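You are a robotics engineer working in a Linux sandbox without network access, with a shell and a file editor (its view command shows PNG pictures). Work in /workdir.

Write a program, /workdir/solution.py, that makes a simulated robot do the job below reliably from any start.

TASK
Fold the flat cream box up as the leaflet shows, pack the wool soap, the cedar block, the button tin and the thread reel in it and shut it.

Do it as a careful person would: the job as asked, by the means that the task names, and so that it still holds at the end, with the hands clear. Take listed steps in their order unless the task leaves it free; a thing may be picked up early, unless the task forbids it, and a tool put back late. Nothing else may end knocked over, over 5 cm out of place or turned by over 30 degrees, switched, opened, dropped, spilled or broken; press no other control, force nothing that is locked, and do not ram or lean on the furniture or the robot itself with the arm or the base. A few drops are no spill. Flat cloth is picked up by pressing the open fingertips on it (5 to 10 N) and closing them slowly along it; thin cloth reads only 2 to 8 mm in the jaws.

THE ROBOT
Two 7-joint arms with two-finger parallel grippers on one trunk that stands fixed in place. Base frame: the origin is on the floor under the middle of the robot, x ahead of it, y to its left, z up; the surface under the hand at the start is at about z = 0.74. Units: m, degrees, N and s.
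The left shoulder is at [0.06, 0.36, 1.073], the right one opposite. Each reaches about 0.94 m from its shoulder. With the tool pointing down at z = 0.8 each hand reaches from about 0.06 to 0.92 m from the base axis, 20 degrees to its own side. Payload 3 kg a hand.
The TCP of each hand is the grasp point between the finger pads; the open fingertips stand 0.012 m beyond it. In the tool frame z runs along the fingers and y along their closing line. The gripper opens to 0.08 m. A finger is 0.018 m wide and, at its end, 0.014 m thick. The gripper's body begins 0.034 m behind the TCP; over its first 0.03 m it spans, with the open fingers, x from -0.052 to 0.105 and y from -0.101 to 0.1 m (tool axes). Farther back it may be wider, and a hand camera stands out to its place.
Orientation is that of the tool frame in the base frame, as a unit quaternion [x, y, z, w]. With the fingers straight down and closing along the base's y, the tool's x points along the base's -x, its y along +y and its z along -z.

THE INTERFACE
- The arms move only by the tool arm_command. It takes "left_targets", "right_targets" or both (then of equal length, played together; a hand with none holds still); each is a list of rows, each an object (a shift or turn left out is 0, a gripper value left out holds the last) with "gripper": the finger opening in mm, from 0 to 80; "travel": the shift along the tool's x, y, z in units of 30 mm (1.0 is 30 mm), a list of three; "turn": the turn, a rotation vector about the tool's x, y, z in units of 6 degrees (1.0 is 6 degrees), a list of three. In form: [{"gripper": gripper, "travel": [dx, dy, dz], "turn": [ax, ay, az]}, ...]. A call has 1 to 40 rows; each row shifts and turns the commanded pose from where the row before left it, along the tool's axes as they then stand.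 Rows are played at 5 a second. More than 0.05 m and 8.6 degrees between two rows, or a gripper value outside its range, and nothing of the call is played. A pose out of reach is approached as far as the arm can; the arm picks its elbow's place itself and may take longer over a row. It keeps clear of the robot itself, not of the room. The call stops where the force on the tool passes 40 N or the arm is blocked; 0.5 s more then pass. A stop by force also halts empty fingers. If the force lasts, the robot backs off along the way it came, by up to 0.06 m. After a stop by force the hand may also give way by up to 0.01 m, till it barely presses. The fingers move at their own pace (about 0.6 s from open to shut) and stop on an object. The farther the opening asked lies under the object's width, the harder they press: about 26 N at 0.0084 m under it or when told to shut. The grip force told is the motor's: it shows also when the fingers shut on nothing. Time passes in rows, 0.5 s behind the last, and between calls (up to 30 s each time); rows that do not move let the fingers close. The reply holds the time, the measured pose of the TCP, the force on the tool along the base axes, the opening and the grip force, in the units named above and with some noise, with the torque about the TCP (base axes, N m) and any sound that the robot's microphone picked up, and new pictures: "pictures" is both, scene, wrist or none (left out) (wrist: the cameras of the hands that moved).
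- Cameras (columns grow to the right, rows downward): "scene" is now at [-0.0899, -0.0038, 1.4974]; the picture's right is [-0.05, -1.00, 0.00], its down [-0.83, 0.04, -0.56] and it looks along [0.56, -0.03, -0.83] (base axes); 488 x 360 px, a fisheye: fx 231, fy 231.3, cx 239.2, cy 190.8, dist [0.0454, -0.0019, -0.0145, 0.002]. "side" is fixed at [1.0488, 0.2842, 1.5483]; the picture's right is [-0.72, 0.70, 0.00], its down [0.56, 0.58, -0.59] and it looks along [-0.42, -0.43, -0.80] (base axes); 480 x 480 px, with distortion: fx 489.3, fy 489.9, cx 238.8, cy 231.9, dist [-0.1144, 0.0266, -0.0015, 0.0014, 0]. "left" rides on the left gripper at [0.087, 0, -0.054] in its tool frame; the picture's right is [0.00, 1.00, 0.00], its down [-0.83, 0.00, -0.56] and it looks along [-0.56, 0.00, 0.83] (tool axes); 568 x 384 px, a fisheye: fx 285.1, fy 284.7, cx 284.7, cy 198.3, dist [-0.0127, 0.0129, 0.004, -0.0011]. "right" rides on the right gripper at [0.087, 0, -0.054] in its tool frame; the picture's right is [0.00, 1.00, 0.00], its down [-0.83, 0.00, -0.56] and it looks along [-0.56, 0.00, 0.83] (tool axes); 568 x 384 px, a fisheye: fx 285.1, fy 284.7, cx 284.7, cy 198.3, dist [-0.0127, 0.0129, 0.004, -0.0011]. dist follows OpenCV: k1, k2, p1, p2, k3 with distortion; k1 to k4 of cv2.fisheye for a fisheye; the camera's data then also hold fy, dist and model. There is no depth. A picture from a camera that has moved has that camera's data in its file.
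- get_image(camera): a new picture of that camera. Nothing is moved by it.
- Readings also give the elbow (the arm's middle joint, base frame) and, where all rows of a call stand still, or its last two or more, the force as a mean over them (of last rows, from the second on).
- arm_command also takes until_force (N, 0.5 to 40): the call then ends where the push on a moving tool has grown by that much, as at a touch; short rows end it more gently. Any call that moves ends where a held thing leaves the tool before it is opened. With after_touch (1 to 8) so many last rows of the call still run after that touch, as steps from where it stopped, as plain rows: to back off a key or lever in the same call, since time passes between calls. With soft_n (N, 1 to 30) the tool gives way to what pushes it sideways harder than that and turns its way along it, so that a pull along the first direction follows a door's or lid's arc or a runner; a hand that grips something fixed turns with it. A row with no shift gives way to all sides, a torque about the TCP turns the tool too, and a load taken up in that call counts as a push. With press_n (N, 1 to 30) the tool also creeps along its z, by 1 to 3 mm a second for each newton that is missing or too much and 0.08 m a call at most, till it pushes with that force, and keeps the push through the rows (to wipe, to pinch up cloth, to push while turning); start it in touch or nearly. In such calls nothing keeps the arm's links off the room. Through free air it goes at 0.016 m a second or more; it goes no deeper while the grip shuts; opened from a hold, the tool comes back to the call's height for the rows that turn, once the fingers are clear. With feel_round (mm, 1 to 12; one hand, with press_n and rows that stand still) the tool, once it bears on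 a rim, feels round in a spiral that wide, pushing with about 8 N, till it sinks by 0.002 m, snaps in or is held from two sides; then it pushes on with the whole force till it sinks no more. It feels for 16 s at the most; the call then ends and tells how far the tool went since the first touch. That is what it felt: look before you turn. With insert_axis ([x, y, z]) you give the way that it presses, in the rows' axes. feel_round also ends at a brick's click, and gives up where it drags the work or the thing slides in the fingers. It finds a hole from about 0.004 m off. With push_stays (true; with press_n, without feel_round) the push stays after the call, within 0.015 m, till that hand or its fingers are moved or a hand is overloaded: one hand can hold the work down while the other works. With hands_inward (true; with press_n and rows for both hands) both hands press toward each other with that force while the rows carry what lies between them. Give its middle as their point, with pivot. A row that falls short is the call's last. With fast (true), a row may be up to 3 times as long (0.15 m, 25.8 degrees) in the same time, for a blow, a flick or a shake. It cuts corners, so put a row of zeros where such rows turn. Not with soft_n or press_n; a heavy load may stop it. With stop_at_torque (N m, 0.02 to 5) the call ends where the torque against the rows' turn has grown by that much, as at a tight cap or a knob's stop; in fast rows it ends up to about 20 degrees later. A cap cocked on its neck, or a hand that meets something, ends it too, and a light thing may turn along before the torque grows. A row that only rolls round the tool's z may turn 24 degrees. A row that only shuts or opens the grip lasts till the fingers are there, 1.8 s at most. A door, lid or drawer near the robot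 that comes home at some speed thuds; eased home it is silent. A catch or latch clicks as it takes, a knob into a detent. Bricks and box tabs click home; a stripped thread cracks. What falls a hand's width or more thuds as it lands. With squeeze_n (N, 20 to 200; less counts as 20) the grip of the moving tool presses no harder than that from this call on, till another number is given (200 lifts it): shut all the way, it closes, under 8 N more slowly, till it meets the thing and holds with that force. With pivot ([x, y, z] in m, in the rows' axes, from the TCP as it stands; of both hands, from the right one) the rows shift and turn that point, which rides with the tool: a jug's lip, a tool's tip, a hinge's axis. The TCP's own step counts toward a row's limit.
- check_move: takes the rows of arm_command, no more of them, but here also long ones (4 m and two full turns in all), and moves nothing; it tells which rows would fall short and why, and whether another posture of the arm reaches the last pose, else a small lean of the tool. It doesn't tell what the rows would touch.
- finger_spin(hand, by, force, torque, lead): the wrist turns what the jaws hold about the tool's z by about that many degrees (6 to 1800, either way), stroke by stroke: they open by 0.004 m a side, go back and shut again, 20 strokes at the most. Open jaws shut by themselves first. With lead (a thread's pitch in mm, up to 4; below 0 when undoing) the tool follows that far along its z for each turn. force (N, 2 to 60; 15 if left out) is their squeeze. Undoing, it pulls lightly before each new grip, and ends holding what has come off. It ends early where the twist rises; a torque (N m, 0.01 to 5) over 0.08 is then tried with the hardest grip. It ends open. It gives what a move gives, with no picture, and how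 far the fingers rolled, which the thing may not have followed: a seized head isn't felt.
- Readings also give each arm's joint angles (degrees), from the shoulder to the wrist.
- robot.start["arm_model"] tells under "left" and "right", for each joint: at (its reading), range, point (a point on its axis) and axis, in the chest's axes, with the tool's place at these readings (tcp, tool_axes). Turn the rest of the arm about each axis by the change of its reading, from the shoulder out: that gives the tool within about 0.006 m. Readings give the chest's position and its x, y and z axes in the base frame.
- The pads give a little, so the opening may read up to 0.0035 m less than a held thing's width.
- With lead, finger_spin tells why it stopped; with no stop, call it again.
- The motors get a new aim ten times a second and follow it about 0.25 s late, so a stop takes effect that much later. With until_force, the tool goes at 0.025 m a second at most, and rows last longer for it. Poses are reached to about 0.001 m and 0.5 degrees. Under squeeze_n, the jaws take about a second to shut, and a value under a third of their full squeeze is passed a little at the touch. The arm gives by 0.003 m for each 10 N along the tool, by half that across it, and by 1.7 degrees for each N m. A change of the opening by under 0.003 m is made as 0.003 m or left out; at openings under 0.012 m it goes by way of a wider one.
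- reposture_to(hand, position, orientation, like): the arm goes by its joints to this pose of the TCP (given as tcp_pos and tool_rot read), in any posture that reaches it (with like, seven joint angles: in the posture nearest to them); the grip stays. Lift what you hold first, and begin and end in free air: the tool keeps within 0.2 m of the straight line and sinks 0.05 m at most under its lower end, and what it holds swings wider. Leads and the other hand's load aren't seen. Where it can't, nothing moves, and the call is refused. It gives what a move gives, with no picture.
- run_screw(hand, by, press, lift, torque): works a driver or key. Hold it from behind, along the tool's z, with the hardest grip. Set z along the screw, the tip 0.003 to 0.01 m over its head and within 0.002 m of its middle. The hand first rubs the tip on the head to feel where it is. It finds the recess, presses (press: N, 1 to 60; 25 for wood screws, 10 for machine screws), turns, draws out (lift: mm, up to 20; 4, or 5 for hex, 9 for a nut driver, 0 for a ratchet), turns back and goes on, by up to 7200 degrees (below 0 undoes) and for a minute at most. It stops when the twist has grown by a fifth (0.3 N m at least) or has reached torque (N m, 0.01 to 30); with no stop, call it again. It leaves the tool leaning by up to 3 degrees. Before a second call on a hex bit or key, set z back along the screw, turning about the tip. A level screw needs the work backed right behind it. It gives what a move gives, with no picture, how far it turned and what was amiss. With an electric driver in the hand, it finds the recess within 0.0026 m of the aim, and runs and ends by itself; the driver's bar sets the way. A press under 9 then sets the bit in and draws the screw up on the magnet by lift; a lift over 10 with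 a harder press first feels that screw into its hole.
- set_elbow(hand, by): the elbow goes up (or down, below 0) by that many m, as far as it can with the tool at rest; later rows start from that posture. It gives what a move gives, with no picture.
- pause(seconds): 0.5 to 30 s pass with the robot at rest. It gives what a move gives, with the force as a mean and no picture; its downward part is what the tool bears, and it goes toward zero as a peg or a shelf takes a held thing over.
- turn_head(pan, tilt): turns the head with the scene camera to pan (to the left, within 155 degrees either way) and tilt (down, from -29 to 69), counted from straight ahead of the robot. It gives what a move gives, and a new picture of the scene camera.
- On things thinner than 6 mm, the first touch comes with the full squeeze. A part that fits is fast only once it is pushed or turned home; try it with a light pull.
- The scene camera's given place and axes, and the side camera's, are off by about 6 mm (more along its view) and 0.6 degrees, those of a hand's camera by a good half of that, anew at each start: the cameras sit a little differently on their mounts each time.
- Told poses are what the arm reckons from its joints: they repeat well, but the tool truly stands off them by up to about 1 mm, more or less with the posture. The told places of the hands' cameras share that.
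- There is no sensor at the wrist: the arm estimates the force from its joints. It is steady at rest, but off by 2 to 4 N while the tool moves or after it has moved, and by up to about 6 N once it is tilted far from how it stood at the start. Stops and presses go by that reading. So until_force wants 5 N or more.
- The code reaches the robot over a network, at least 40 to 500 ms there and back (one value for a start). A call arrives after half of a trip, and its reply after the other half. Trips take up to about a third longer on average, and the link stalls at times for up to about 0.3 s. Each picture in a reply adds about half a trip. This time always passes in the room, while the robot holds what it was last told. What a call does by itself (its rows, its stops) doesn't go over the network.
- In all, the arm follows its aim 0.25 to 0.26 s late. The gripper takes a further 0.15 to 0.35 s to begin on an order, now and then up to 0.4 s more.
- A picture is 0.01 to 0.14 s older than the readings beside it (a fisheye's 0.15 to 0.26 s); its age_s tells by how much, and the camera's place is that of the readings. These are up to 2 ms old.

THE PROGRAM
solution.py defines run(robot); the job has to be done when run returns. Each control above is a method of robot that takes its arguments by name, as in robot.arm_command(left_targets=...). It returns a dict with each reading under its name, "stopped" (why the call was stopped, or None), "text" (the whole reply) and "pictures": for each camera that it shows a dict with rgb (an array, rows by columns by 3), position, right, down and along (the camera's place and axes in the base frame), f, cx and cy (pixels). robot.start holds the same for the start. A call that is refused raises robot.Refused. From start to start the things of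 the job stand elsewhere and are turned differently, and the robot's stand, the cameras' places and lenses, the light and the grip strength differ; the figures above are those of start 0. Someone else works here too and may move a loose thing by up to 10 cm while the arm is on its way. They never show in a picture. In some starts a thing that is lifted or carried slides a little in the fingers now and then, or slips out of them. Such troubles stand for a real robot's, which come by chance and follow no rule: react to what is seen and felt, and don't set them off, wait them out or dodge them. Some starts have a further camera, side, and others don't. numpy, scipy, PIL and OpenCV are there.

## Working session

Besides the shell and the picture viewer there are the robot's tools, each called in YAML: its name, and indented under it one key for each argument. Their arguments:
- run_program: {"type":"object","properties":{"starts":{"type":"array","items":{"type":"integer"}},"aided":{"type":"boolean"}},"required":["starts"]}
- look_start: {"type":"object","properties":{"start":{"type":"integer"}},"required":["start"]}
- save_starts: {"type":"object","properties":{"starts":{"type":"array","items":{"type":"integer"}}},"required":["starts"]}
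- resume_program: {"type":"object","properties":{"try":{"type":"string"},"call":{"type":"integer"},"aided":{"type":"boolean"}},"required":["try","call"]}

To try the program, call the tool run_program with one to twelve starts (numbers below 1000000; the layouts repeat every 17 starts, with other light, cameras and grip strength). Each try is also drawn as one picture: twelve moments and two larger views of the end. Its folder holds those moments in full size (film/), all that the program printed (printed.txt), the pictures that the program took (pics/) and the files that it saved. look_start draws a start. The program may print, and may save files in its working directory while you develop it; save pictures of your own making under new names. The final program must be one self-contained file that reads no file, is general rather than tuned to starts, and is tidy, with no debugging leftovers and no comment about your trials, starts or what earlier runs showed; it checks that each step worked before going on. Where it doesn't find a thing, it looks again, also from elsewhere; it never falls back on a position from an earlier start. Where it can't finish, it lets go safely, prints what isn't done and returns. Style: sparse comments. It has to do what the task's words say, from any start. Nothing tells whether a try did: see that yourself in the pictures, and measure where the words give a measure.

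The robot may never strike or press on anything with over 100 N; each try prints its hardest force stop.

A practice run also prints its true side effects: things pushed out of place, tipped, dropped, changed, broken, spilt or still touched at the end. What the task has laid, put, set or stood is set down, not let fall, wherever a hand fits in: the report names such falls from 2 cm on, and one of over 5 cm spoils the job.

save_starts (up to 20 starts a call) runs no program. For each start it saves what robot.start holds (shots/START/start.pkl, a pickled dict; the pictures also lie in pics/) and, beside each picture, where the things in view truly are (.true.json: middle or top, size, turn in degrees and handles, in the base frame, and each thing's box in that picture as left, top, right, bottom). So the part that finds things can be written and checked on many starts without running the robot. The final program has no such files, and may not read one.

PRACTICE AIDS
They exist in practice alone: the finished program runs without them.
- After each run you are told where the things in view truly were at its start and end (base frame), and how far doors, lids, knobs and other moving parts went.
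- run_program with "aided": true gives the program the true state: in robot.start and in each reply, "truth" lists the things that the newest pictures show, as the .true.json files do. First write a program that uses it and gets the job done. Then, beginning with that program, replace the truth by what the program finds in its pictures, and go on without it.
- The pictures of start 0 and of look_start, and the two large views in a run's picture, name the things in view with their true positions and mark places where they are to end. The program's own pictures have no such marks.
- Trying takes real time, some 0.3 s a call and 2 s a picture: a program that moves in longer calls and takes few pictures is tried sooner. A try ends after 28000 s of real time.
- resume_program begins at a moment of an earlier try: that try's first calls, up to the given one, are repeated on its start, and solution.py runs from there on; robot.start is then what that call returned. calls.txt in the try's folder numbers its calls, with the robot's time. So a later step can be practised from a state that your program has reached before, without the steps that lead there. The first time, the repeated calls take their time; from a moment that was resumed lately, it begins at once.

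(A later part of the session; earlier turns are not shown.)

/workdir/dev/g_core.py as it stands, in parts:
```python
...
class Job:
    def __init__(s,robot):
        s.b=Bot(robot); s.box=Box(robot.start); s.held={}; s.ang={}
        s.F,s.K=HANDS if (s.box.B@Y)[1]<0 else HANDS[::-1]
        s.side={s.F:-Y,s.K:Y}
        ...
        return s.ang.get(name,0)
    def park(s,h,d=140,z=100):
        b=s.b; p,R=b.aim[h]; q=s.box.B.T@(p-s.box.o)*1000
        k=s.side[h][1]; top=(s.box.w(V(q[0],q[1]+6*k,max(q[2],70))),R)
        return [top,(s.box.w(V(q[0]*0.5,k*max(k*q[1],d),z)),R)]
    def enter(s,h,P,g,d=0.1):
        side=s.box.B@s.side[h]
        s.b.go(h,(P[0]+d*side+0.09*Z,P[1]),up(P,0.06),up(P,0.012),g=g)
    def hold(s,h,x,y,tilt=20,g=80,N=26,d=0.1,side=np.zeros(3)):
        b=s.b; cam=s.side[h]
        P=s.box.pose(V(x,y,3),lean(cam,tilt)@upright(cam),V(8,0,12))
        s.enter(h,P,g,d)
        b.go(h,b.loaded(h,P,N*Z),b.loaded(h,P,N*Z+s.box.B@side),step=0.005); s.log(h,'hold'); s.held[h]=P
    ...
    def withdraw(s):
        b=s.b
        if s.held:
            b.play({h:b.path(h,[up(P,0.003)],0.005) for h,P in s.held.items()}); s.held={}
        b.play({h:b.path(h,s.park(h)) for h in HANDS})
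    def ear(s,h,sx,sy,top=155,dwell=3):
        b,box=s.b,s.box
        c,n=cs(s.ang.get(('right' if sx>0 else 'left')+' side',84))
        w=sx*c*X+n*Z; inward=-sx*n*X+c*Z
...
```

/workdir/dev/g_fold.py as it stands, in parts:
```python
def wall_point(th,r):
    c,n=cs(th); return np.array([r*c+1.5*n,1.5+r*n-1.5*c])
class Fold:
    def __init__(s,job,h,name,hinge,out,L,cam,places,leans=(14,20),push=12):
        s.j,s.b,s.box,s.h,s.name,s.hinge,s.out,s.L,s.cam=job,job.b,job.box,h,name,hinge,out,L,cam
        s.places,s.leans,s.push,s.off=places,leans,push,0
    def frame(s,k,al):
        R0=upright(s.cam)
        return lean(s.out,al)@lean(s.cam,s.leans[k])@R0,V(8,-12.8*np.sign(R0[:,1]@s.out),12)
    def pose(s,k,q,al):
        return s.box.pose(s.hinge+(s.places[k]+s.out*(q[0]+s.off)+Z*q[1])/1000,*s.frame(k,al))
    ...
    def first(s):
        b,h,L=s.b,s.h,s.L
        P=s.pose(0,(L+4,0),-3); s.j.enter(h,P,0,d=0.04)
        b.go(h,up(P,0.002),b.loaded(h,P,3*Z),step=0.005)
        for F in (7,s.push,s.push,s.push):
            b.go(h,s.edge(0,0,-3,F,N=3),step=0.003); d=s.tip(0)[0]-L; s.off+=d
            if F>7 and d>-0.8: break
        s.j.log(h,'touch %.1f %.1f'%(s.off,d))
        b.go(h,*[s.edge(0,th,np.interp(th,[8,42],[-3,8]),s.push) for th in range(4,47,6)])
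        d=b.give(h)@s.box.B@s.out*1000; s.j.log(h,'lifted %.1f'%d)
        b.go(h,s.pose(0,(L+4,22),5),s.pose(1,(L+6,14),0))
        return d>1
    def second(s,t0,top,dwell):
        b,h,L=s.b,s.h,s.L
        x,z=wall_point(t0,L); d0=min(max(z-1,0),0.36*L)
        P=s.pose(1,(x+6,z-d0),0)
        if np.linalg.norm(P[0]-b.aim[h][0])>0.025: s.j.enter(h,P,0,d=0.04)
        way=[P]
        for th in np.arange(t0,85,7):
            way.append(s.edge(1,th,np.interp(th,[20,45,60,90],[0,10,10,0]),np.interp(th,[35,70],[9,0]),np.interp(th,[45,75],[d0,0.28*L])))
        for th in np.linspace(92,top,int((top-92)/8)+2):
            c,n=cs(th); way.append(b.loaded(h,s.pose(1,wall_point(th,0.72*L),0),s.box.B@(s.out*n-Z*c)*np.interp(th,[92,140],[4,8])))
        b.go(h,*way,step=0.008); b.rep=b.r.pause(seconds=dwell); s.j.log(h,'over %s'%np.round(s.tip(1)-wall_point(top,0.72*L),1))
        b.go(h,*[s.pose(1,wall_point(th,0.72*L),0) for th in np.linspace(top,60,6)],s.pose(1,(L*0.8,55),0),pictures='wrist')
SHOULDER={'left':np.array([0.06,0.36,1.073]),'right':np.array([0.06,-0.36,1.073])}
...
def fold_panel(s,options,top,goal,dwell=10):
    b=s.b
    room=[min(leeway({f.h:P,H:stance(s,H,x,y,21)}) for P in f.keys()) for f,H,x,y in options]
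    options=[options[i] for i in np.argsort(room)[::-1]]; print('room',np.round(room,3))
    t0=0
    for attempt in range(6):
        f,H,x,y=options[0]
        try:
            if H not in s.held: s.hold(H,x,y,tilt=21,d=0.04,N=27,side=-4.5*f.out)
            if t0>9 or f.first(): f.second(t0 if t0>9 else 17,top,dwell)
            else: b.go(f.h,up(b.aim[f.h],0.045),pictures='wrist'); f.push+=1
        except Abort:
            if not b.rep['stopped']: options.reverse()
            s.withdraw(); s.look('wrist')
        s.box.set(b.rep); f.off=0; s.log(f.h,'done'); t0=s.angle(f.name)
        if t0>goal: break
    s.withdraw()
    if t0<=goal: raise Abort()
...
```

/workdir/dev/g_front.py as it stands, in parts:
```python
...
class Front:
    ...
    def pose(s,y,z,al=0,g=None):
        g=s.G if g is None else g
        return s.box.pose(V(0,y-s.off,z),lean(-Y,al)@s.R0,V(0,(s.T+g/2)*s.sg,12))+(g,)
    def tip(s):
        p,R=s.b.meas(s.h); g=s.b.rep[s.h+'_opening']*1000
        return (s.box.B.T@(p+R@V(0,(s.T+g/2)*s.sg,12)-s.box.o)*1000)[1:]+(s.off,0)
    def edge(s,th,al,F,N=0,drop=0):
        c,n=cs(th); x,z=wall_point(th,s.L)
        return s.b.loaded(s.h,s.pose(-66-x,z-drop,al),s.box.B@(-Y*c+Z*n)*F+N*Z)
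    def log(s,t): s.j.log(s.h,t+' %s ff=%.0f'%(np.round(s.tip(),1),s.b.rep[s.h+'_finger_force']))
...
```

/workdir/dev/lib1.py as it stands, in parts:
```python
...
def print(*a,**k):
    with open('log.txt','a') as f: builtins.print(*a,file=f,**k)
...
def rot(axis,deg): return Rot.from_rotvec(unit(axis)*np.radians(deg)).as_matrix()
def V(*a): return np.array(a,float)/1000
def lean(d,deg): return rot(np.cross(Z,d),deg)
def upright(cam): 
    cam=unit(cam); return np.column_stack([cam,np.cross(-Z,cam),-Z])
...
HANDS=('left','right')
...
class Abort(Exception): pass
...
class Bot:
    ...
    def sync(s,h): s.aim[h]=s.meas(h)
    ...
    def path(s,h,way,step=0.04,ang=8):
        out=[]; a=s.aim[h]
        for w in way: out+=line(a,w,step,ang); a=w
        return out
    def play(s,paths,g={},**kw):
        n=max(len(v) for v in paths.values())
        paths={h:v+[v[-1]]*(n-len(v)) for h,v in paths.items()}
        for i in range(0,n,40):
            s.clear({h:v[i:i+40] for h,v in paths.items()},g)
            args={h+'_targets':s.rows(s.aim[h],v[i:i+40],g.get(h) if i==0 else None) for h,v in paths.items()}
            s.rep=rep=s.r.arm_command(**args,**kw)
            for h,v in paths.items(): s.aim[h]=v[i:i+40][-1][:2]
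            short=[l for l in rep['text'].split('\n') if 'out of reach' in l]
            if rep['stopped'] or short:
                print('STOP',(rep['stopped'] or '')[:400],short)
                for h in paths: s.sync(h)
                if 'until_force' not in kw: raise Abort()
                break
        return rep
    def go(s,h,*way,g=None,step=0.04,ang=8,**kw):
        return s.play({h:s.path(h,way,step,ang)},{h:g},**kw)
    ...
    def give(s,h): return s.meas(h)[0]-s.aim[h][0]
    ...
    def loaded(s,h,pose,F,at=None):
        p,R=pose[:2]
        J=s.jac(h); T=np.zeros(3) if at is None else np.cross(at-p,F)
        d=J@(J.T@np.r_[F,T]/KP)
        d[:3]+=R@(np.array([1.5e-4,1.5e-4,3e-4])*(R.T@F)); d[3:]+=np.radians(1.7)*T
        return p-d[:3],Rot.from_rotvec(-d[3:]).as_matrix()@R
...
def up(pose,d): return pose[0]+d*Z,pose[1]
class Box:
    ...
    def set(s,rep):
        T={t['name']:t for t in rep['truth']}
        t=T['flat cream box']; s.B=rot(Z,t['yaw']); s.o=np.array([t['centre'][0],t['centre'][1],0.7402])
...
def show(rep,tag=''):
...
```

```bash
cd /workdir/dev; python3 - <<'E'
s=open('g_fold.py').read()
s=s.replace("""        R0=upright(s.cam)
        return""","""        R0=upright(s.cam)
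        if s.cam@s.out>0.5: return lean(s.out,al)@R0,V(-8.5,0,12)
        return""")
s=s.replace("s.places,s.leans,s.push,s.off=places,leans,push,0","s.places,s.leans,s.push,s.off=places,leans,push,0; s.back=8*(cam@out>0.5)")
s=s.replace("s.pose(1,wall_point(th,0.72*L),0),s.box.B@(s.out*n","s.pose(1,wall_point(th,0.72*L),s.back),s.box.B@(s.out*n")
s=s.replace("*[s.pose(1,wall_point(th,0.72*L),0) for th in np.linspace(top,60,6)]","*[s.pose(1,wall_point(th,0.72*L),s.back) for th in np.linspace(top,60,6)]")
open('g_fold.py','w').write(s)
s=open('lib1.py').read()
s=s.replace("""                for h in paths: s.sync(h)
                if 'until_force' not in kw: raise Abort()""","""                for h in paths: s.sync(h)
                if 'until_force' not in kw and 'held thing' not in (rep['stopped'] or ''): raise Abort()""")
open('lib1.py','w').write(s)
E
cat > g_lid.py <<'E'
def tow(j,d,turn=0):
    b,box,h=j.b,j.box,j.F
    R0=upright(-X*np.sign((box.B@X)[0]))
    P=box.pose(V(0,-62.5,16),R0,V(0,0,12))
    b.go(h,up(P,0.07),g=36); b.go(h,P,step=0.012); b.go(h,P,g=2); j.log(h,'pinch')
    T=rot(Z,turn); Q=(box.o+box.B@d+T@(P[0]-box.o),T@P[1])
    b.go(h,Q,step=0.008,ang=3); b.go(h,Q,g=36); b.go(h,up(Q,0.07),step=0.02,pictures='both'); j.log(h,'towed'); box.set(b.rep)
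def wings(j,top=160):
    for sx in (1,-1):
        name=('right' if sx>0 else 'left')+' lid wing'
        fold_panel(j,[(Fold(j,j.K,name,V(76.8*sx,0,0),sx*X,30.2,Y,(187*Y,200*Y)),j.F,-14*sx,128),
                      (Fold(j,j.F,name,V(76.8*sx,0,0),sx*X,30.2,-Y,(160*Y,152*Y),leans=(8,8)),j.K,-14*sx,215)][:1],top,85)
def flap(j,top=174):
    k=np.sign((j.box.B@X)[0])
    fold_panel(j,[(Fold(j,j.K,'lid flap',V(0,228,0),Y,29,Y,(-30*k*X,-30*k*X),push=13),j.F,12*k,150)],top,95)
E
cat > m5.py <<'E'
def run(robot):
    j=Job(robot)
    try:
        tow(j,V(0,-60,0),-6); j.withdraw(); wings(j); flap(j)
    except Abort: pass
    show(robot.get_image(camera='side'))
E
./mk lib1.py g_core.py g_fold.py g_front.py g_lid.py m5.py; tail -3 ../runs/065_start0/calls.txt
```

```text
92 208.1 s arm_command
93 209.1 s arm_command
94 209.3 s get_image
```

resume_program:
  try: "065_start0"
  call: 94
  aided: true

```text
start 0: the program ran to its end; ended at 292 s after 45 calls; force stops 6, the hardest at 71 N; side effects: none; picture: runs/066_start0/film.png
truly, at the start (base frame, m): flat cream box middle [0.593, -0.021, 0.741], turned -175.0 degrees; wool soap middle [0.826, 0.025, 0.749], turned -48.0 degrees; flat cream box inside top [0.593, -0.022, 0.743], turned -175.0 degrees; cedar block middle [0.783, -0.215, 0.749], turned -140.0 degrees; button tin middle [0.395, -0.03, 0.749], turned 49.0 degrees; thread reel middle [0.446, -0.148, 0.75], turned 32.0 degrees; flat cream box right lid wing middle [0.518, -0.198, 0.741], turned to 0.0 degrees (shut 90.0, open 0.0); flat cream box lid flap middle [0.615, -0.264, 0.741], turned to 0.0 degrees (shut 90.0, open 0.0); box leaflet middle [0.661, -0.431, 0.873], turned -180.0 degrees; flat cream box lid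 middle [0.608, -0.187, 0.741], turned to -0.0 degrees (shut 90.0, open 0.0); flat cream box right back ear middle [0.501, -0.115, 0.741], turned to 0.0 degrees (shut 90.0, open 0.0); flat cream box back wall middle [0.601, -0.107, 0.741], turned to -0.0 degrees (shut 90.0, open 0.0); flat cream box inner wall middle [0.581, 0.11, 0.741], turned to 0.0 degrees (shut 90.0, open 0.0); flat cream box left lid wing middle [0.7, -0.182, 0.741], turned to 0.0 degrees (shut 90.0, open 0.0); flat cream box right side middle [0.492, -0.03, 0.741], turned to 0.0 degrees (shut 90.0, open 0.0); flat cream box wall top middle [0.583, 0.088, 0.741], turned to -0.0 degrees (shut 90.0, open 0.0)
truly, at the end (base frame, m): flat cream box middle [0.593, 0.037, 0.742], turned -180.0 degrees; wool soap middle [0.826, 0.025, 0.749], turned -48.0 degrees; flat cream box inside top [0.593, 0.036, 0.743], turned -180.0 degrees; cedar block middle [0.783, -0.215, 0.749], turned -140.0 degrees; button tin middle [0.395, -0.03, 0.749], turned 49.0 degrees; thread reel middle [0.447, -0.15, 0.75], turned 30.0 degrees; flat cream box lid middle [0.594, -0.13, 0.741], turned to 0.0 degrees (shut 90.0, open 0.0); flat cream box wall top middle [0.593, 0.101, 0.781], turned to 81.2 degrees (shut 90.0, open 0.0); flat cream box right lid wing middle [0.503, -0.133, 0.742], turned to 0.1 degrees (shut 90.0, open 0.0); flat cream box front wall middle [0.593, 0.104, 0.761], turned to 89.3 degrees (shut 90.0, open 0.0); flat cream box lid flap middle [0.594, -0.206, 0.742], turned to 0.0 degrees (shut 90.0, open 0.0); flat cream box inner wall middle [0.593, 0.097, 0.762], turned to 97.6 degrees (shut 90.0, open 0.0); flat cream box left front ear middle [0.651, 0.101, 0.762], turned to 89.5 degrees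 (shut 90.0, open 0.0); flat cream box back wall middle [0.594, -0.049, 0.742], turned to -0.0 degrees (shut 90.0, open 0.0); flat cream box right back ear middle [0.534, -0.027, 0.761], turned to 88.3 degrees (shut 90.0, open 0.0); flat cream box left lid wing middle [0.685, -0.132, 0.742], turned to 0.1 degrees (shut 90.0, open 0.0)
truly, parts that move: flat cream box right lid wing turns from 90 (shut) to 0 (open) degrees: 0 at the start, 0 to 0.1 on the way, 0.1 at the end; flat cream box lid flap turns from 90 (shut) to 0 (open) degrees: 0 at the start, 0 to 0 on the way, 0 at the end; flat cream box lid turns from 90 (shut) to 0 (open) degrees: -0 at the start, -0 to 0.1 on the way, 0 at the end; flat cream box right back ear turns from 90 (shut) to 0 (open) degrees: 0 at the start, 0 to 88.4 on the way, 88.3 at the end; flat cream box back wall turns from 90 (shut) to 0 (open) degrees: -0 at the start, -0.1 to 0.2 on the way, -0 at the end; flat cream box inner wall turns from 90 (shut) to 0 (open) degrees: 0 at the start, 0 to 108.3 on the way, 97.6 at the end; flat cream box left lid wing turns from 90 (shut) to 0 (open) degrees: 0 at the start, 0 to 0.1 on the way, 0.1 at the end; flat cream box right side turns from 90 (shut) to 0 (open) degrees: 0 at the start, 0 to 90.4 on the way, 90.4 at the end
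```

```bash
cd /workdir; cat > dev/lg <<'E'
#!/bin/bash
d=${1:-$(ls -dt /workdir/runs/*|head -1)}
cat $d/log.txt | sed -E 's/H=\[\] //; s/box=\[//; s/, 0.74[0-9]\]//; s/ t0//' | sed -E "s/,? (${3:-zzz})=[-0-9.]*//g" | cut -c1-${2:-220}
E
dev/lg "" 220 '[LR][fb]e|[LR]side|front|inner|top'
```

```text
pinch t=213.9 l[ -0.4 -62.2  15.2] F=[ 0.9  0.3 -1. ] g=9.5  | 0.598, -0.022 -174.0
towed t=218.8 l[  -6.9 -122.7   85.8] F=[ 1.6  1.3 -1.1] g=35.3  | 0.591, 0.039 -180.0
room [0.058]
   gap (2, 15) of 16
   gap (4, 0) of 6
hold t=226.0 l[-13.7 135.1   5.9] F=[ 2.7 -2.8 24.1] g=80.1  | 0.592, 0.039 -180.0
STOP stopped in row 8 (right hand): the force on the tool passed its limit at 71 N (the readings are from after the stop); the commanded pose is now the measured one []
done t=233.2 r[ 62.7 179.8  87.5] F=[-0.8 -0.4  1.6] g=0.0  | 0.592, 0.039 -180.0
hold t=237.8 l[-13.6 135.2   6.2] F=[0.2 0.3 0.7] g=80.1  | 0.591, 0.039 -180.0
STOP stopped in row 6 (right hand): the force on the tool passed its limit at 54 N (the readings are from after the stop); the commanded pose is now the measured one []
done t=244.6 r[ 61.9 178.7  87.7] F=[-0.9  0.4 -0.2] g=0.0  | 0.592, 0.038 -180.0
hold t=249.3 l[-14.3 134.9   6.3] F=[-0.1 -0.1  0.8] g=80.1  | 0.592, 0.038 -180.0
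STOP stopped in row 6 (right hand): the force on the tool passed its limit at 41 N (the readings are from after the stop); the commanded pose is now the measured one []
done t=256.1 r[ 63.2 179.6  88.3] F=[ 0.3 -0.4  0.7] g=0.0  | 0.593, 0.038 -180.0
hold t=260.6 l[-14.5 134.5   6.2] F=[ 0.4 -0.3  0.7] g=80.1  | 0.593, 0.038 -180.0
STOP stopped in row 6 (right hand): the force on the tool passed its limit at 59 N (the readings are from after the stop); the commanded pose is now the measured one []
done t=267.4 r[ 62.  179.3  87.9] F=[ 0.8 -1.  -0.8] g=0.0  | 0.593, 0.038 -180.0
hold t=271.9 l[-15.5 135.5   6.6] F=[-0.7 -0.8  1.7] g=80.1  | 0.593, 0.038 -180.0
STOP stopped in row 6 (right hand): the force on the tool passed its limit at 70 N (the readings are from after the stop); the commanded pose is now the measured one []
done t=278.7 r[ 61.9 179.6  87.6] F=[-0.6 -0.6  0.3] g=0.0  | 0.593, 0.038 -180.0
hold t=283.4 l[-15.3 134.6   6.3] F=[0.8 0.7 1. ] g=80.1  | 0.593, 0.038 -180.0
STOP stopped in row 6 (right hand): the force on the tool passed its limit at 40 N (the readings are from after the stop); the commanded pose is now the measured one []
done t=290.2 r[ 62.1 178.2  87.5] F=[-1.   1.3  1.8] g=0.0  | 0.593, 0.037 -180.0
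 | 0.593, 0.037 -180.0
```

```bash
cd /workdir/dev; sed -i 's/tow(j,V(0,-60,0),-6)/tow(j,V(-22,-60,0),-6)/' m5.py
python3 - <<'E'
s=open('g_core.py').read()
s=s.replace("""        b.play({h:b.path(h,s.park(h)) for h in HANDS})
""","""        b.play({h:b.path(h,s.park(h)) for h in HANDS})
        for h in HANDS:
            if np.linalg.norm(b.give(h))>0.003: print('resync',h,b.give(h)); b.sync(h)
""")
s=s.replace("""    def park(s,h,d=140,z=100):
        b=s.b; p,R=b.aim[h]; q=s.box.B.T@(p-s.box.o)*1000
""","""    def park(s,h,z=100):
        b=s.b; p,R=b.aim[h]; q=s.box.B.T@(p-s.box.o)*1000; d=140+s.mid*s.side[h][1]*0.5-60*(s.mid>0 and h==s.F)
""").replace("s.ang={}\n","s.ang={}; s.mid=0\n")
open('g_core.py','w').write(s)
s=open('g_fold.py').read()
s=s.replace("""            if not b.rep['stopped']: options.reverse()
""","""            if b.rep['stopped']: s.withdraw(); raise
            options.reverse()
""")
open('g_fold.py','w').write(s)
E
sed -i 's/j.withdraw(); wings/j.mid=170; j.withdraw(); wings/' m5.py
./mk lib1.py g_core.py g_fold.py g_front.py g_lid.py m5.py
```

```text
(no output)
```

resume_program:
  try: "065_start0"
  call: 94
  aided: true

```text
start 0: the program ran to its end; ended at 383 s after 97 calls; force stops 0; side effects: none; picture: runs/067_start0/film.png
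truly, at the start (base frame, m): flat cream box middle [0.593, -0.021, 0.741], turned -175.0 degrees; wool soap middle [0.826, 0.025, 0.749], turned -48.0 degrees; flat cream box inside top [0.593, -0.022, 0.743], turned -175.0 degrees; cedar block middle [0.783, -0.215, 0.749], turned -140.0 degrees; button tin middle [0.395, -0.03, 0.749], turned 49.0 degrees; thread reel middle [0.446, -0.148, 0.75], turned 32.0 degrees; flat cream box right lid wing middle [0.518, -0.198, 0.741], turned to 0.0 degrees (shut 90.0, open 0.0); flat cream box lid flap middle [0.615, -0.264, 0.741], turned to 0.0 degrees (shut 90.0, open 0.0); box leaflet middle [0.661, -0.431, 0.873], turned -180.0 degrees; flat cream box lid middle [0.608, -0.187, 0.741], turned to -0.0 degrees (shut 90.0, open 0.0); flat cream box right back ear middle [0.501, -0.115, 0.741], turned to 0.0 degrees (shut 90.0, open 0.0); flat cream box back wall middle [0.601, -0.107, 0.741], turned to -0.0 degrees (shut 90.0, open 0.0); flat cream box inner wall middle [0.581, 0.11, 0.741], turned to 0.0 degrees (shut 90.0, open 0.0); flat cream box left lid wing middle [0.7, -0.182, 0.741], turned to 0.0 degrees (shut 90.0, open 0.0); flat cream box right side middle [0.492, -0.03, 0.741], turned to 0.0 degrees (shut 90.0, open 0.0); flat cream box wall top middle [0.583, 0.088, 0.741], turned to -0.0 degrees (shut 90.0, open 0.0)
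truly, at the end (base frame, m): flat cream box middle [0.616, 0.04, 0.742], turned -180.0 degrees; wool soap middle [0.826, 0.025, 0.749], turned -48.0 degrees; flat cream box inside top [0.616, 0.038, 0.743], turned -180.0 degrees; cedar block middle [0.783, -0.215, 0.749], turned -140.0 degrees; button tin middle [0.395, -0.03, 0.749], turned 49.0 degrees; thread reel middle [0.446, -0.148, 0.75], turned 32.0 degrees; flat cream box wall top middle [0.616, 0.103, 0.781], turned to 81.2 degrees (shut 90.0, open 0.0); flat cream box lid flap middle [0.617, -0.204, 0.742], turned to 0.0 degrees (shut 90.0, open 0.0); flat cream box inner wall middle [0.616, 0.099, 0.762], turned to 97.6 degrees (shut 90.0, open 0.0); flat cream box front wall middle [0.616, 0.107, 0.761], turned to 89.3 degrees (shut 90.0, open 0.0); flat cream box left side middle [0.698, 0.04, 0.761], turned to 88.3 degrees (shut 90.0, open 0.0); flat cream box left back ear middle [0.676, -0.024, 0.761], turned to 87.6 degrees (shut 90.0, open 0.0); flat cream box right side middle [0.534, 0.039, 0.761], turned to 90.4 degrees (shut 90.0, open 0.0); flat cream box right back ear middle [0.557, -0.024, 0.761], turned to 88.3 degrees (shut 90.0, open 0.0); flat cream box right front ear middle [0.558, 0.103, 0.761], turned to 89.5 degrees (shut 90.0, open 0.0); flat cream box back wall middle [0.616, -0.047, 0.742], turned to -0.0 degrees (shut 90.0, open 0.0)
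truly, parts that move: flat cream box right lid wing turns from 90 (shut) to 0 (open) degrees: 0 at the start, 0 to 158.3 on the way, 94.5 at the end; flat cream box lid flap turns from 90 (shut) to 0 (open) degrees: 0 at the start, 0 to 1 on the way, 0 at the end; flat cream box lid turns from 90 (shut) to 0 (open) degrees: -0 at the start, -0 to 0.1 on the way, 0 at the end; flat cream box right back ear turns from 90 (shut) to 0 (open) degrees: 0 at the start, 0 to 88.3 on the way, 88.3 at the end; flat cream box back wall turns from 90 (shut) to 0 (open) degrees: -0 at the start, -0.1 to -0 on the way, -0 at the end; flat cream box inner wall turns from 90 (shut) to 0 (open) degrees: 0 at the start, 0 to 99.1 on the way, 97.6 at the end; flat cream box left lid wing turns from 90 (shut) to 0 (open) degrees: 0 at the start, 0 to 161 on the way, 95.8 at the end; flat cream box right side turns from 90 (shut) to 0 (open) degrees: 0 at the start, 0 to 90.4 on the way, 90.4 at the end
```

```bash
cd /workdir; dev/lg "" 220 '[LR][fb]e|[LR]side|front|inner|top'
```

```text
pinch t=213.9 l[ -0.4 -62.2  15.2] F=[ 0.9  0.3 -1. ] g=9.5  | 0.598, -0.022 -174.0
towed t=219.0 l[ -29.4 -122.3   86.2] F=[1.8 1.  0.1] g=35.3  | 0.613, 0.041 -180.0
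room [0.058]
hold t=226.2 l[-13.6 135.8   5.7] F=[ 3.4 -5.1 25.4] g=80.1  | 0.614, 0.041 -180.0
   gap (7, 2) of 3
   gap (6, 0) of 1
touch -0.1 -0.2 t=232.0 r[119.5 179.1   2.9] F=[ 6.5 -1.3  3.5] H=[25.] g=0.0  | 0.614, 0.041 -180.0
   gap (6, 0) of 8
lifted 0.3 t=234.2 r[109.9 179.2  20.4] F=[0.5 1.8 0. ] H=[25.] g=0.0  | 0.614, 0.04 -180.0
done t=237.2 r[126.9 190.1  61.5] F=[-0.5 -1.2  0.5] H=[24.] g=0.0  | 0.614, 0.04 -180.0
   gap (7, 2) of 3
   gap (6, 0) of 1
touch -0.2 -0.2 t=243.3 r[119.5 179.5   3.1] F=[ 8.8 -0.6  3.8] H=[23.] g=0.0  | 0.614, 0.04 -180.0
   gap (6, 0) of 8
lifted 3.5 t=245.5 r[112.8 179.6  18.3] F=[ 8.9  1.2 -0.8] H=[22.] g=0.0  | 0.614, 0.04 -179.0, Rwing=34.1
over [-2.4  0.7] t=262.6 r[ 67.1 191.9  13.6] F=[-2.4 -1.3  5.8] H=[24.] g=0.0  | 0.614, 0.04 -179.0, Rwing=158.3
done t=264.7 r[116.3 190.8  58.4] F=[-0.3  0.   2.5] H=[24.] g=0.0  | 0.614, 0.04 -179.0, Rwing=94.5
room [0.04]
hold t=272.6 l[ 14.8 136.    5.6] F=[ 7.1 -4.7 24.4] g=80.1  | 0.614, 0.041 -179.0, Rwing=94.5
   gap (8, 1) of 2
   gap (6, 0) of 1
touch -0.7 -0.3 t=278.5 r[-118.9  180.1    3. ] F=[-8.9  0.2  3.3] H=[26.] g=0.0  | 0.614, 0.04 -180.0, Rwing=94.5
   gap (6, 0) of 8
lifted 3.1 t=280.8 r[-111.   181.3   20.3] F=[-8.   0.4  0.5] H=[26.] g=0.0  | 0.615, 0.04 -180.0, Lwing=40.0, Rwing=94.5
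over [-2.  -0.6] t=297.9 r[-67.  192.4  12.5] F=[ 0.4 -2.   4.6] H=[24.] g=0.0  | 0.615, 0.04 180.0, Lwing=161.0, Rwing=94.5
done t=300.6 r[-115.   191.3   57.9] F=[-1.3  0.6  1.3] H=[25.] g=0.0  | 0.615, 0.04 180.0, Lwing=96.1, Rwing=94.5
room [-0.014]
hold t=309.4 l[-11.1 157.3   5.6] F=[ 6.8 -4.3 23.2] g=80.1  | 0.615, 0.04 -180.0, Lwing=95.9, Rwing=94.5
touch 3.7 0.0 t=315.2 r[ 30.7 269.2   0.7] F=[-0.9  7.5  1.8] H=[24.] g=0.0  | 0.615, 0.04 -180.0, Lwing=95.9, Rwing=94.5
lifted 0.3 t=318.2 r[ 31.2 258.7  17.1] F=[-0.9  1.1  1. ] H=[24.] g=0.0  | 0.615, 0.04 -180.0, Lwing=95.9, Rwing=94.5, flap=1.0
done t=320.2 r[ 29.9 275.   59.1] F=[-0.8 -0.4 -1.3] H=[23.] g=0.0  | 0.615, 0.04 -180.0, Lwing=95.9, Rwing=94.5, flap=1.0
touch -5.1 -1.8 t=327.3 r[ 29.3 260.4   3.5] F=[ 0.1  7.  12.4] H=[24.] g=0.0  | 0.615, 0.04 -180.0, Lwing=95.9, Rwing=94.5
lifted -0.7 t=329.6 r[ 30.5 248.8  16.4] F=[0.8 0.1 1.1] H=[24.] g=0.0  | 0.615, 0.04 -180.0, Lwing=95.9, Rwing=94.5
done t=331.6 r[ 30.8 266.   59.7] F=[ 0.4 -0.6  2.1] H=[24.] g=0.0  | 0.616, 0.04 -180.0, Lwing=95.9, Rwing=94.5
touch -9.0 -2.6 t=338.9 r[ 29.1 256.5   3.3] F=[ 1.3  6.2 10.2] H=[24.] g=0.0  | 0.616, 0.04 -180.0, Lwing=95.8, Rwing=94.5
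lifted -1.1 t=341.2 r[ 31.3 244.2  16.9] F=[ 0.8 -0.1  2.3] H=[24.] g=0.0  | 0.616, 0.04 -180.0, Lwing=95.8, Rwing=94.5
done t=343.2 r[ 30.4 262.4  59.4] F=[-2.8  0.3  0.6] H=[24.] g=0.0  | 0.616, 0.04 -180.0, Lwing=95.8, Rwing=94.5
touch -10.5 -4.0 t=351.0 r[ 28.5 254.9   3.6] F=[1.2 5.9 6.6] H=[24.] g=0.0  | 0.616, 0.04 -180.0, Lwing=95.8, Rwing=94.5
   gap (10, 0) of 8
lifted -0.9 t=353.2 r[ 30.6 242.5  16.5] F=[-1.2 -0.6 -0.6] H=[25.] g=0.0  | 0.616, 0.04 -180.0, Lwing=95.8, Rwing=94.5
done t=355.4 r[ 30.2 260.6  59. ] F=[0.5 0.3 1.4] H=[22.] g=0.0  | 0.616, 0.04 -180.0, Lwing=95.8, Rwing=94.5
touch -13.1 -4.4 t=363.0 r[ 28.8 252.4   3.5] F=[-2.9  5.5  8.2] H=[23.] g=0.0  | 0.616, 0.04 -180.0, Lwing=95.8, Rwing=94.5
   gap (9, 0) of 8
lifted -1.3 t=365.3 r[ 30.3 239.4  16.1] F=[-0.9 -0.5  2.2] H=[23.] g=0.0  | 0.616, 0.04 -180.0, Lwing=95.8, Rwing=94.5
done t=367.4 r[ 29.  257.1  60.1] F=[-0.1 -0.7  1.2] H=[23.] g=0.0  | 0.616, 0.04 -180.0, Lwing=95.8, Rwing=94.5
   gap (11, 1) of 2
touch -14.6 -4.9 t=375.1 r[ 28.4 250.9   3.6] F=[-0.7  7.3  7.7] H=[23.] g=0.0  | 0.616, 0.04 -180.0, Lwing=95.8, Rwing=94.5
   gap (8, 0) of 8
lifted -1.6 t=377.4 r[ 30.5 237.3  15.9] F=[-0.6 -0.2  0.3] H=[24.] g=0.0  | 0.616, 0.04 -180.0, Lwing=95.8, Rwing=94.5
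done t=379.4 r[ 28.8 255.5  59.3] F=[-0.3 -1.1  1.7] H=[23.] g=0.0  | 0.616, 0.04 -180.0, Lwing=95.8, Rwing=94.5
 | 0.616, 0.04 -180.0
```

```bash
cd /workdir/dev; grep -n "309.4" ../runs/067_start0/calls.txt; cat > m6.py <<'E'
def run(robot):
    j=Job(robot); b=j.b; j.mid=170
    k=np.sign((j.box.B@X)[0])
    s=Fold(j,j.K,'lid flap',V(0,227.3,0),Y,33.2,Y,(-30*k*X,-30*k*X),push=13); h=j.K; L=s.L
    try:
        j.hold(j.F,12*k,150,tilt=21,d=0.04,N=29,side=-5*Y)
        j.enter(h,s.pose(0,(L+6,0),-3),0,d=0.04)
        for al,push in [(-3,13),(-3,17),(0,13),(0,17),(3,13),(3,17),(-7,17)]:
            P=s.pose(0,(L+5,max(0,0.3*al)),al); b.go(h,up(P,0.002),b.loaded(h,P,3*Z),step=0.005)
            for F in (7,push,push):
                b.go(h,s.edge(0,0,al,F,N=3),step=0.003); d=s.tip(0)[0]-L; s.off+=d
                if F>7 and d>-0.8: break
            j.log(h,'touch %s %s %.1f %.1f %s'%(al,push,s.off,d,np.round(s.tip(0),1)))
            b.go(h,*[s.edge(0,th,al+th/5,push) for th in (4,10,15)],pictures='wrist')
            j.log(h,'   lifted %.1f %s'%(b.give(h)@s.box.B@s.out*1000,np.round(s.tip(0),1)))
            b.go(h,s.pose(0,(L+5,10),al))
    except Abort: pass
    show(robot.get_image(camera='side'))
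E
./mk lib1.py g_core.py g_fold.py g_front.py g_lid.py m6.py; awk '$2>300 && $2<311' ../runs/067_start0/calls.txt
```

```text
136:136 309.4 s arm_command
132 300.6 s arm_command
133 302.2 s arm_command
134 304.8 s arm_command
135 307.6 s arm_command
136 309.4 s arm_command
```

resume_program:
  try: "067_start0"
  call: 134
  aided: true

```text
start 0: the program ran to its end; ended at 336 s after 25 calls; force stops 1, the hardest at 40 N; side effects: care box lid is still touched; picture: runs/068_start0/film.png
truly, at the start (base frame, m): flat cream box middle [0.593, -0.021, 0.741], turned -175.0 degrees; wool soap middle [0.826, 0.025, 0.749], turned -48.0 degrees; flat cream box inside top [0.593, -0.022, 0.743], turned -175.0 degrees; cedar block middle [0.783, -0.215, 0.749], turned -140.0 degrees; button tin middle [0.395, -0.03, 0.749], turned 49.0 degrees; thread reel middle [0.446, -0.148, 0.75], turned 32.0 degrees; flat cream box right lid wing middle [0.518, -0.198, 0.741], turned to 0.0 degrees (shut 90.0, open 0.0); flat cream box lid flap middle [0.615, -0.264, 0.741], turned to 0.0 degrees (shut 90.0, open 0.0); box leaflet middle [0.661, -0.431, 0.873], turned -180.0 degrees; flat cream box lid middle [0.608, -0.187, 0.741], turned to -0.0 degrees (shut 90.0, open 0.0); flat cream box right back ear middle [0.501, -0.115, 0.741], turned to 0.0 degrees (shut 90.0, open 0.0); flat cream box back wall middle [0.601, -0.107, 0.741], turned to -0.0 degrees (shut 90.0, open 0.0); flat cream box inner wall middle [0.581, 0.11, 0.741], turned to 0.0 degrees (shut 90.0, open 0.0); flat cream box left lid wing middle [0.7, -0.182, 0.741], turned to 0.0 degrees (shut 90.0, open 0.0); flat cream box right side middle [0.492, -0.03, 0.741],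 turned to 0.0 degrees (shut 90.0, open 0.0); flat cream box wall top middle [0.583, 0.088, 0.741], turned to -0.0 degrees (shut 90.0, open 0.0)
truly, at the end (base frame, m): flat cream box middle [0.616, 0.04, 0.742], turned -180.0 degrees; wool soap middle [0.826, 0.025, 0.749], turned -48.0 degrees; flat cream box inside top [0.616, 0.038, 0.743], turned -180.0 degrees; cedar block middle [0.783, -0.215, 0.749], turned -140.0 degrees; button tin middle [0.395, -0.03, 0.749], turned 49.0 degrees; thread reel middle [0.446, -0.148, 0.75], turned 32.0 degrees; flat cream box lid middle [0.617, -0.128, 0.741], turned to 0.0 degrees (shut 90.0, open 0.0); flat cream box lid flap middle [0.617, -0.204, 0.742], turned to 1.2 degrees (shut 90.0, open 0.0); flat cream box left lid wing middle [0.692, -0.13, 0.756], turned to 96.1 degrees (shut 90.0, open 0.0); flat cream box back wall middle [0.617, -0.047, 0.742], turned to -0.0 degrees (shut 90.0, open 0.0); flat cream box right lid wing middle [0.541, -0.13, 0.756], turned to 94.5 degrees (shut 90.0, open 0.0); flat cream box left back ear middle [0.676, -0.024, 0.761], turned to 87.6 degrees (shut 90.0, open 0.0); flat cream box right back ear middle [0.557, -0.024, 0.761], turned to 88.3 degrees (shut 90.0, open 0.0); flat cream box left side middle [0.698, 0.04, 0.761], turned to 88.3 degrees (shut 90.0, open 0.0); flat cream box right side middle [0.535, 0.039, 0.761], turned to 90.4 degrees (shut 90.0, open 0.0); box leaflet middle [0.661, -0.431, 0.873], turned -180.0 degrees
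truly, parts that move: flat cream box right lid wing turns from 90 (shut) to 0 (open) degrees: 0 at the start, 0 to 158.3 on the way, 94.5 at the end; flat cream box lid flap turns from 90 (shut) to 0 (open) degrees: 0 at the start, 0 to 1.2 on the way, 1.2 at the end; flat cream box lid turns from 90 (shut) to 0 (open) degrees: -0 at the start, -0 to 0.1 on the way, 0 at the end; flat cream box right back ear turns from 90 (shut) to 0 (open) degrees: 0 at the start, 0 to 88.3 on the way, 88.3 at the end; flat cream box back wall turns from 90 (shut) to 0 (open) degrees: -0 at the start, -0.1 to -0 on the way, -0 at the end; flat cream box inner wall turns from 90 (shut) to 0 (open) degrees: 0 at the start, 0 to 99.1 on the way, 97.6 at the end; flat cream box left lid wing turns from 90 (shut) to 0 (open) degrees: 0 at the start, 0 to 161 on the way, 96.1 at the end; flat cream box right side turns from 90 (shut) to 0 (open) degrees: 0 at the start, 0 to 90.4 on the way, 90.4 at the end
```

```bash
cd /workdir; dev/lg "" 220 '[LR][fb]e|[LR]side|front|inner|top|[LR]wing'
```

```text
hold t=309.0 l[-11.1 157.5   5.7] F=[ 2.  -4.2 24. ] g=79.4  | 0.616, 0.04 -180.0
touch -3 13 -0.0 -0.1 [33.2  0.3] t=314.9 r[ 31.2 268.9   0.7] F=[2.1 9.1 5.5] H=[24.] g=0.0  | 0.616, 0.04 -180.0
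   lifted 0.4 [28.8  7.7] t=316.9 r[ 30.5 264.6   7.7] F=[ 0.7 -1.2  1.9] H=[25.] g=0.0  | 0.616, 0.04 -180.0, flap=1.0
touch -3 17 0.1 -0.0 [33.2  0.1] t=321.3 r[ 29.7 269.1   0.6] F=[-1.8 12.8  4.8] H=[25.] g=0.0  | 0.616, 0.04 -180.0, flap=1.0
   lifted -1.0 [26.2  6.6] t=322.6 r[ 30.5 262.1   6.6] F=[-0.6 -0.8  1.8] H=[25.] g=0.0  | 0.616, 0.04 -180.0, flap=0.9
touch 0 13 0.1 -0.1 [33.2 -0.1] t=326.7 r[ 29.7 269.1  -0.1] F=[0.3 9.6 8.5] H=[24.] g=0.0  | 0.616, 0.04 -180.0, flap=0.8
   lifted 0.2 [28.6  6.4] t=328.0 r[ 30.2 264.6   5.9] F=[1.1 0.6 0.6] H=[25.] g=0.0  | 0.616, 0.04 -180.0, flap=1.2
touch 0 17 0.2 -0.1 [33.2 -0. ] t=332.5 r[ 29.7 269.2   0. ] F=[ 2.  10.6  8.9] H=[24.] g=0.0  | 0.616, 0.04 -180.0, flap=1.2
   lifted 0.1 [27.2  6.2] t=333.9 r[ 30.1 263.2   5.7] F=[ 0.6 -0.1  0.9] H=[24.] g=0.0  | 0.616, 0.04 -180.0, flap=1.2
STOP stopped in row 3 (right hand): the force on the tool passed its limit at 40 N (the readings are from after the stop); the commanded pose is now the measured one []
 | 0.616, 0.04 -180.0, flap=1.2
```

```bash
cd /workdir/dev; python3 - <<'E'
s=open('g_fold.py').read()
s=s.replace("""        if s.cam@s.out>0.5: return lean(s.out,al)@R0,V(-8.5,0,12)
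""","").replace("; s.back=8*(cam@out>0.5)","; s.g=g").replace("s.back","0").replace("push=12):","push=12,g=0):")
s=s.replace("V(8,-12.8*np.sign(R0[:,1]@s.out),12)","V(8,-(12.8+s.g/2)*np.sign(R0[:,1]@s.out),12)")
s=s.replace("s.j.enter(h,P,0,d=0.04)","s.j.enter(h,P,s.g,d=0.04)")
open('g_fold.py','w').write(s)
E
cat > m6.py <<'E'
def run(robot):
    j=Job(robot); b=j.b; j.mid=170
    k=np.sign((j.box.B@X)[0])
    s=Fold(j,j.K,'lid flap',V(0,227.3,0),Y,33.2,-k*X,(-40*k*X,-40*k*X),leans=(0.01,0.01),g=60); h=j.K; L=s.L
    try:
        j.hold(j.F,12*k,165,tilt=21,d=0.04,N=29,side=-5*Y)
        j.enter(h,s.pose(0,(L+6,0),-3),s.g,d=0.0)
        for al,le,push in [(-3,0.01,13),(-3,0.01,17),(-3,12,13),(-3,12,17),(-1,12,15),(-1,0.01,15)]:
            s.leans=(le,le)
            P=s.pose(0,(L+5,0),al); b.go(h,up(P,0.005),up(P,0.002),b.loaded(h,P,3*Z),step=0.005)
            for F in (7,push,push):
                b.go(h,s.edge(0,0,al,F,N=3),step=0.003); d=s.tip(0)[0]-L; s.off+=d
                if F>7 and d>-0.8: break
            j.log(h,'touch %s %s %s %.1f %.1f %s'%(al,le,push,s.off,d,np.round(s.tip(0),1)))
            b.go(h,*[s.edge(0,th,al+th/5,push) for th in (4,10,15)],pictures='wrist')
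            j.log(h,'   lifted %.1f %s'%(b.give(h)@s.box.B@s.out*1000,np.round(s.tip(0),1)))
            b.go(h,s.pose(0,(L+5,10),al))
    except Abort: pass
    show(robot.get_image(camera='side'))
E
./mk lib1.py g_core.py g_fold.py g_front.py g_lid.py m6.py
```

```text
(no output)
```

resume_program:
  try: "067_start0"
  call: 134
  aided: true

```text
start 0: the program ran to its end; ended at 315 s after 5 calls; force stops 0; side effects: care box lid is still touched; picture: runs/069_start0/film.png
truly, at the start (base frame, m): flat cream box middle [0.593, -0.021, 0.741], turned -175.0 degrees; wool soap middle [0.826, 0.025, 0.749], turned -48.0 degrees; flat cream box inside top [0.593, -0.022, 0.743], turned -175.0 degrees; cedar block middle [0.783, -0.215, 0.749], turned -140.0 degrees; button tin middle [0.395, -0.03, 0.749], turned 49.0 degrees; thread reel middle [0.446, -0.148, 0.75], turned 32.0 degrees; flat cream box right lid wing middle [0.518, -0.198, 0.741], turned to 0.0 degrees (shut 90.0, open 0.0); flat cream box lid flap middle [0.615, -0.264, 0.741], turned to 0.0 degrees (shut 90.0, open 0.0); box leaflet middle [0.661, -0.431, 0.873], turned -180.0 degrees; flat cream box lid middle [0.608, -0.187, 0.741], turned to -0.0 degrees (shut 90.0, open 0.0); flat cream box right back ear middle [0.501, -0.115, 0.741], turned to 0.0 degrees (shut 90.0, open 0.0); flat cream box back wall middle [0.601, -0.107, 0.741], turned to -0.0 degrees (shut 90.0, open 0.0); flat cream box inner wall middle [0.581, 0.11, 0.741], turned to 0.0 degrees (shut 90.0, open 0.0); flat cream box left lid wing middle [0.7, -0.182, 0.741], turned to 0.0 degrees (shut 90.0, open 0.0); flat cream box right side middle [0.492, -0.03, 0.741], turned to 0.0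 degrees (shut 90.0, open 0.0); flat cream box wall top middle [0.583, 0.088, 0.741], turned to -0.0 degrees (shut 90.0, open 0.0)
truly, at the end (base frame, m): flat cream box middle [0.615, 0.04, 0.742], turned -180.0 degrees; wool soap middle [0.826, 0.025, 0.749], turned -48.0 degrees; flat cream box inside top [0.615, 0.038, 0.743], turned -180.0 degrees; cedar block middle [0.783, -0.215, 0.749], turned -140.0 degrees; button tin middle [0.395, -0.03, 0.749], turned 49.0 degrees; thread reel middle [0.446, -0.148, 0.75], turned 32.0 degrees; flat cream box lid middle [0.616, -0.127, 0.741], turned to 0.0 degrees (shut 90.0, open 0.0); flat cream box left lid wing middle [0.693, -0.129, 0.756], turned to 90.2 degrees (shut 90.0, open 0.0); flat cream box lid flap middle [0.616, -0.204, 0.741], turned to 0.1 degrees (shut 90.0, open 0.0); flat cream box back wall middle [0.616, -0.046, 0.741], turned to -0.0 degrees (shut 90.0, open 0.0); flat cream box right lid wing middle [0.54, -0.13, 0.756], turned to 94.5 degrees (shut 90.0, open 0.0); flat cream box left back ear middle [0.675, -0.024, 0.761], turned to 87.6 degrees (shut 90.0, open 0.0); flat cream box right back ear middle [0.556, -0.024, 0.761], turned to 88.3 degrees (shut 90.0, open 0.0); flat cream box left side middle [0.697, 0.04, 0.761], turned to 88.4 degrees (shut 90.0, open 0.0); box leaflet middle [0.661, -0.431, 0.873], turned -180.0 degrees; flat cream box right side middle [0.534, 0.04, 0.761], turned to 90.4 degrees (shut 90.0, open 0.0)
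truly, parts that move: flat cream box right lid wing turns from 90 (shut) to 0 (open) degrees: 0 at the start, 0 to 94.5 on the way, 94.5 at the end; flat cream box lid flap turns from 90 (shut) to 0 (open) degrees: 0 at the start, 0 to 0.1 on the way, 0.1 at the end; flat cream box lid turns from 90 (shut) to 0 (open) degrees: -0 at the start, -0 to -0 on the way, 0 at the end; flat cream box right back ear turns from 90 (shut) to 0 (open) degrees: 0 at the start, 0 to 88.3 on the way, 88.3 at the end; flat cream box back wall turns from 90 (shut) to 0 (open) degrees: -0 at the start, -0 to -0 on the way, -0 at the end; flat cream box inner wall turns from 90 (shut) to 0 (open) degrees: 0 at the start, 0 to 97.6 on the way, 97.6 at the end; flat cream box left lid wing turns from 90 (shut) to 0 (open) degrees: 0 at the start, 0 to 96.1 on the way, 90.2 at the end; flat cream box right side turns from 90 (shut) to 0 (open) degrees: 0 at the start, 0 to 90.4 on the way, 90.4 at the end
```

```bash
cd /workdir; dev/lg "" 220 '[LR][fb]e|[LR]side|front|inner|top|[LR]wing'
```

```text
hold t=309.8 l[-12.3 171.2   5.7] F=[ 2.3 -4.1 23.2] g=79.8  | 0.615, 0.04 -180.0
   gap (2, 14) of 15
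   gap (0, 2) of 4
   gap (-3, 2) of 3
 | 0.615, 0.04 -180.0
```

```bash
cd /workdir/dev; sed -i 's/(-40\*k\*X,-40\*k\*X)/(-52*k*X,-52*k*X)/; s/j.hold(j.F,12\*k,165,tilt=21,/j.hold(j.F,14*k,160,tilt=21,g=50,/' m6.py;  ./mk lib1.py g_core.py g_fold.py g_front.py g_lid.py m6.py
```

```text
(no output)
```

resume_program:
  try: "067_start0"
  call: 134
  aided: true

```text
start 0: the program ran to its end; ended at 348 s after 34 calls; force stops 0; side effects: care box lid is still touched; picture: runs/070_start0/film.png
truly, at the start (base frame, m): flat cream box middle [0.593, -0.021, 0.741], turned -175.0 degrees; wool soap middle [0.826, 0.025, 0.749], turned -48.0 degrees; flat cream box inside top [0.593, -0.022, 0.743], turned -175.0 degrees; cedar block middle [0.783, -0.215, 0.749], turned -140.0 degrees; button tin middle [0.395, -0.03, 0.749], turned 49.0 degrees; thread reel middle [0.446, -0.148, 0.75], turned 32.0 degrees; flat cream box right lid wing middle [0.518, -0.198, 0.741], turned to 0.0 degrees (shut 90.0, open 0.0); flat cream box lid flap middle [0.615, -0.264, 0.741], turned to 0.0 degrees (shut 90.0, open 0.0); box leaflet middle [0.661, -0.431, 0.873], turned -180.0 degrees; flat cream box lid middle [0.608, -0.187, 0.741], turned to -0.0 degrees (shut 90.0, open 0.0); flat cream box right back ear middle [0.501, -0.115, 0.741], turned to 0.0 degrees (shut 90.0, open 0.0); flat cream box back wall middle [0.601, -0.107, 0.741], turned to -0.0 degrees (shut 90.0, open 0.0); flat cream box inner wall middle [0.581, 0.11, 0.741], turned to 0.0 degrees (shut 90.0, open 0.0); flat cream box left lid wing middle [0.7, -0.182, 0.741], turned to 0.0 degrees (shut 90.0, open 0.0); flat cream box right side middle [0.492, -0.03, 0.741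], turned to 0.0 degrees (shut 90.0, open 0.0); flat cream box wall top middle [0.583, 0.088, 0.741], turned to -0.0 degrees (shut 90.0, open 0.0)
truly, at the end (base frame, m): flat cream box middle [0.616, 0.04, 0.742], turned 180.0 degrees; wool soap middle [0.826, 0.025, 0.749], turned -48.0 degrees; flat cream box inside top [0.616, 0.038, 0.743], turned 180.0 degrees; cedar block middle [0.783, -0.215, 0.749], turned -140.0 degrees; button tin middle [0.395, -0.03, 0.749], turned 49.0 degrees; thread reel middle [0.446, -0.148, 0.75], turned 32.0 degrees; flat cream box lid middle [0.616, -0.127, 0.741], turned to 0.0 degrees (shut 90.0, open 0.0); flat cream box left lid wing middle [0.692, -0.13, 0.756], turned to 96.1 degrees (shut 90.0, open 0.0); flat cream box back wall middle [0.616, -0.046, 0.741], turned to -0.0 degrees (shut 90.0, open 0.0); flat cream box lid flap middle [0.616, -0.204, 0.742], turned to 0.5 degrees (shut 90.0, open 0.0); flat cream box right lid wing middle [0.541, -0.13, 0.756], turned to 94.5 degrees (shut 90.0, open 0.0); flat cream box left back ear middle [0.676, -0.024, 0.761], turned to 87.6 degrees (shut 90.0, open 0.0); flat cream box right back ear middle [0.557, -0.024, 0.761], turned to 88.3 degrees (shut 90.0, open 0.0); flat cream box left side middle [0.699, 0.04, 0.761], turned to 88.3 degrees (shut 90.0, open 0.0); flat cream box right side middle [0.535, 0.04, 0.761], turned to 90.4 degrees (shut 90.0, open 0.0); box leaflet middle [0.662, -0.433, 0.873], turned -180.0 degrees
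truly, parts that move: flat cream box right lid wing turns from 90 (shut) to 0 (open) degrees: 0 at the start, 0 to 94.5 on the way, 94.5 at the end; flat cream box lid flap turns from 90 (shut) to 0 (open) degrees: 0 at the start, 0 to 9.8 on the way, 0.5 at the end; flat cream box lid turns from 90 (shut) to 0 (open) degrees: -0 at the start, -0 to -0 on the way, 0 at the end; flat cream box right back ear turns from 90 (shut) to 0 (open) degrees: 0 at the start, 0 to 88.3 on the way, 88.3 at the end; flat cream box back wall turns from 90 (shut) to 0 (open) degrees: -0 at the start, -0 to -0 on the way, -0 at the end; flat cream box inner wall turns from 90 (shut) to 0 (open) degrees: 0 at the start, 0 to 97.6 on the way, 97.6 at the end; flat cream box left lid wing turns from 90 (shut) to 0 (open) degrees: 0 at the start, 0 to 96.1 on the way, 96.1 at the end; flat cream box right side turns from 90 (shut) to 0 (open) degrees: 0 at the start, 0 to 90.4 on the way, 90.4 at the end
```

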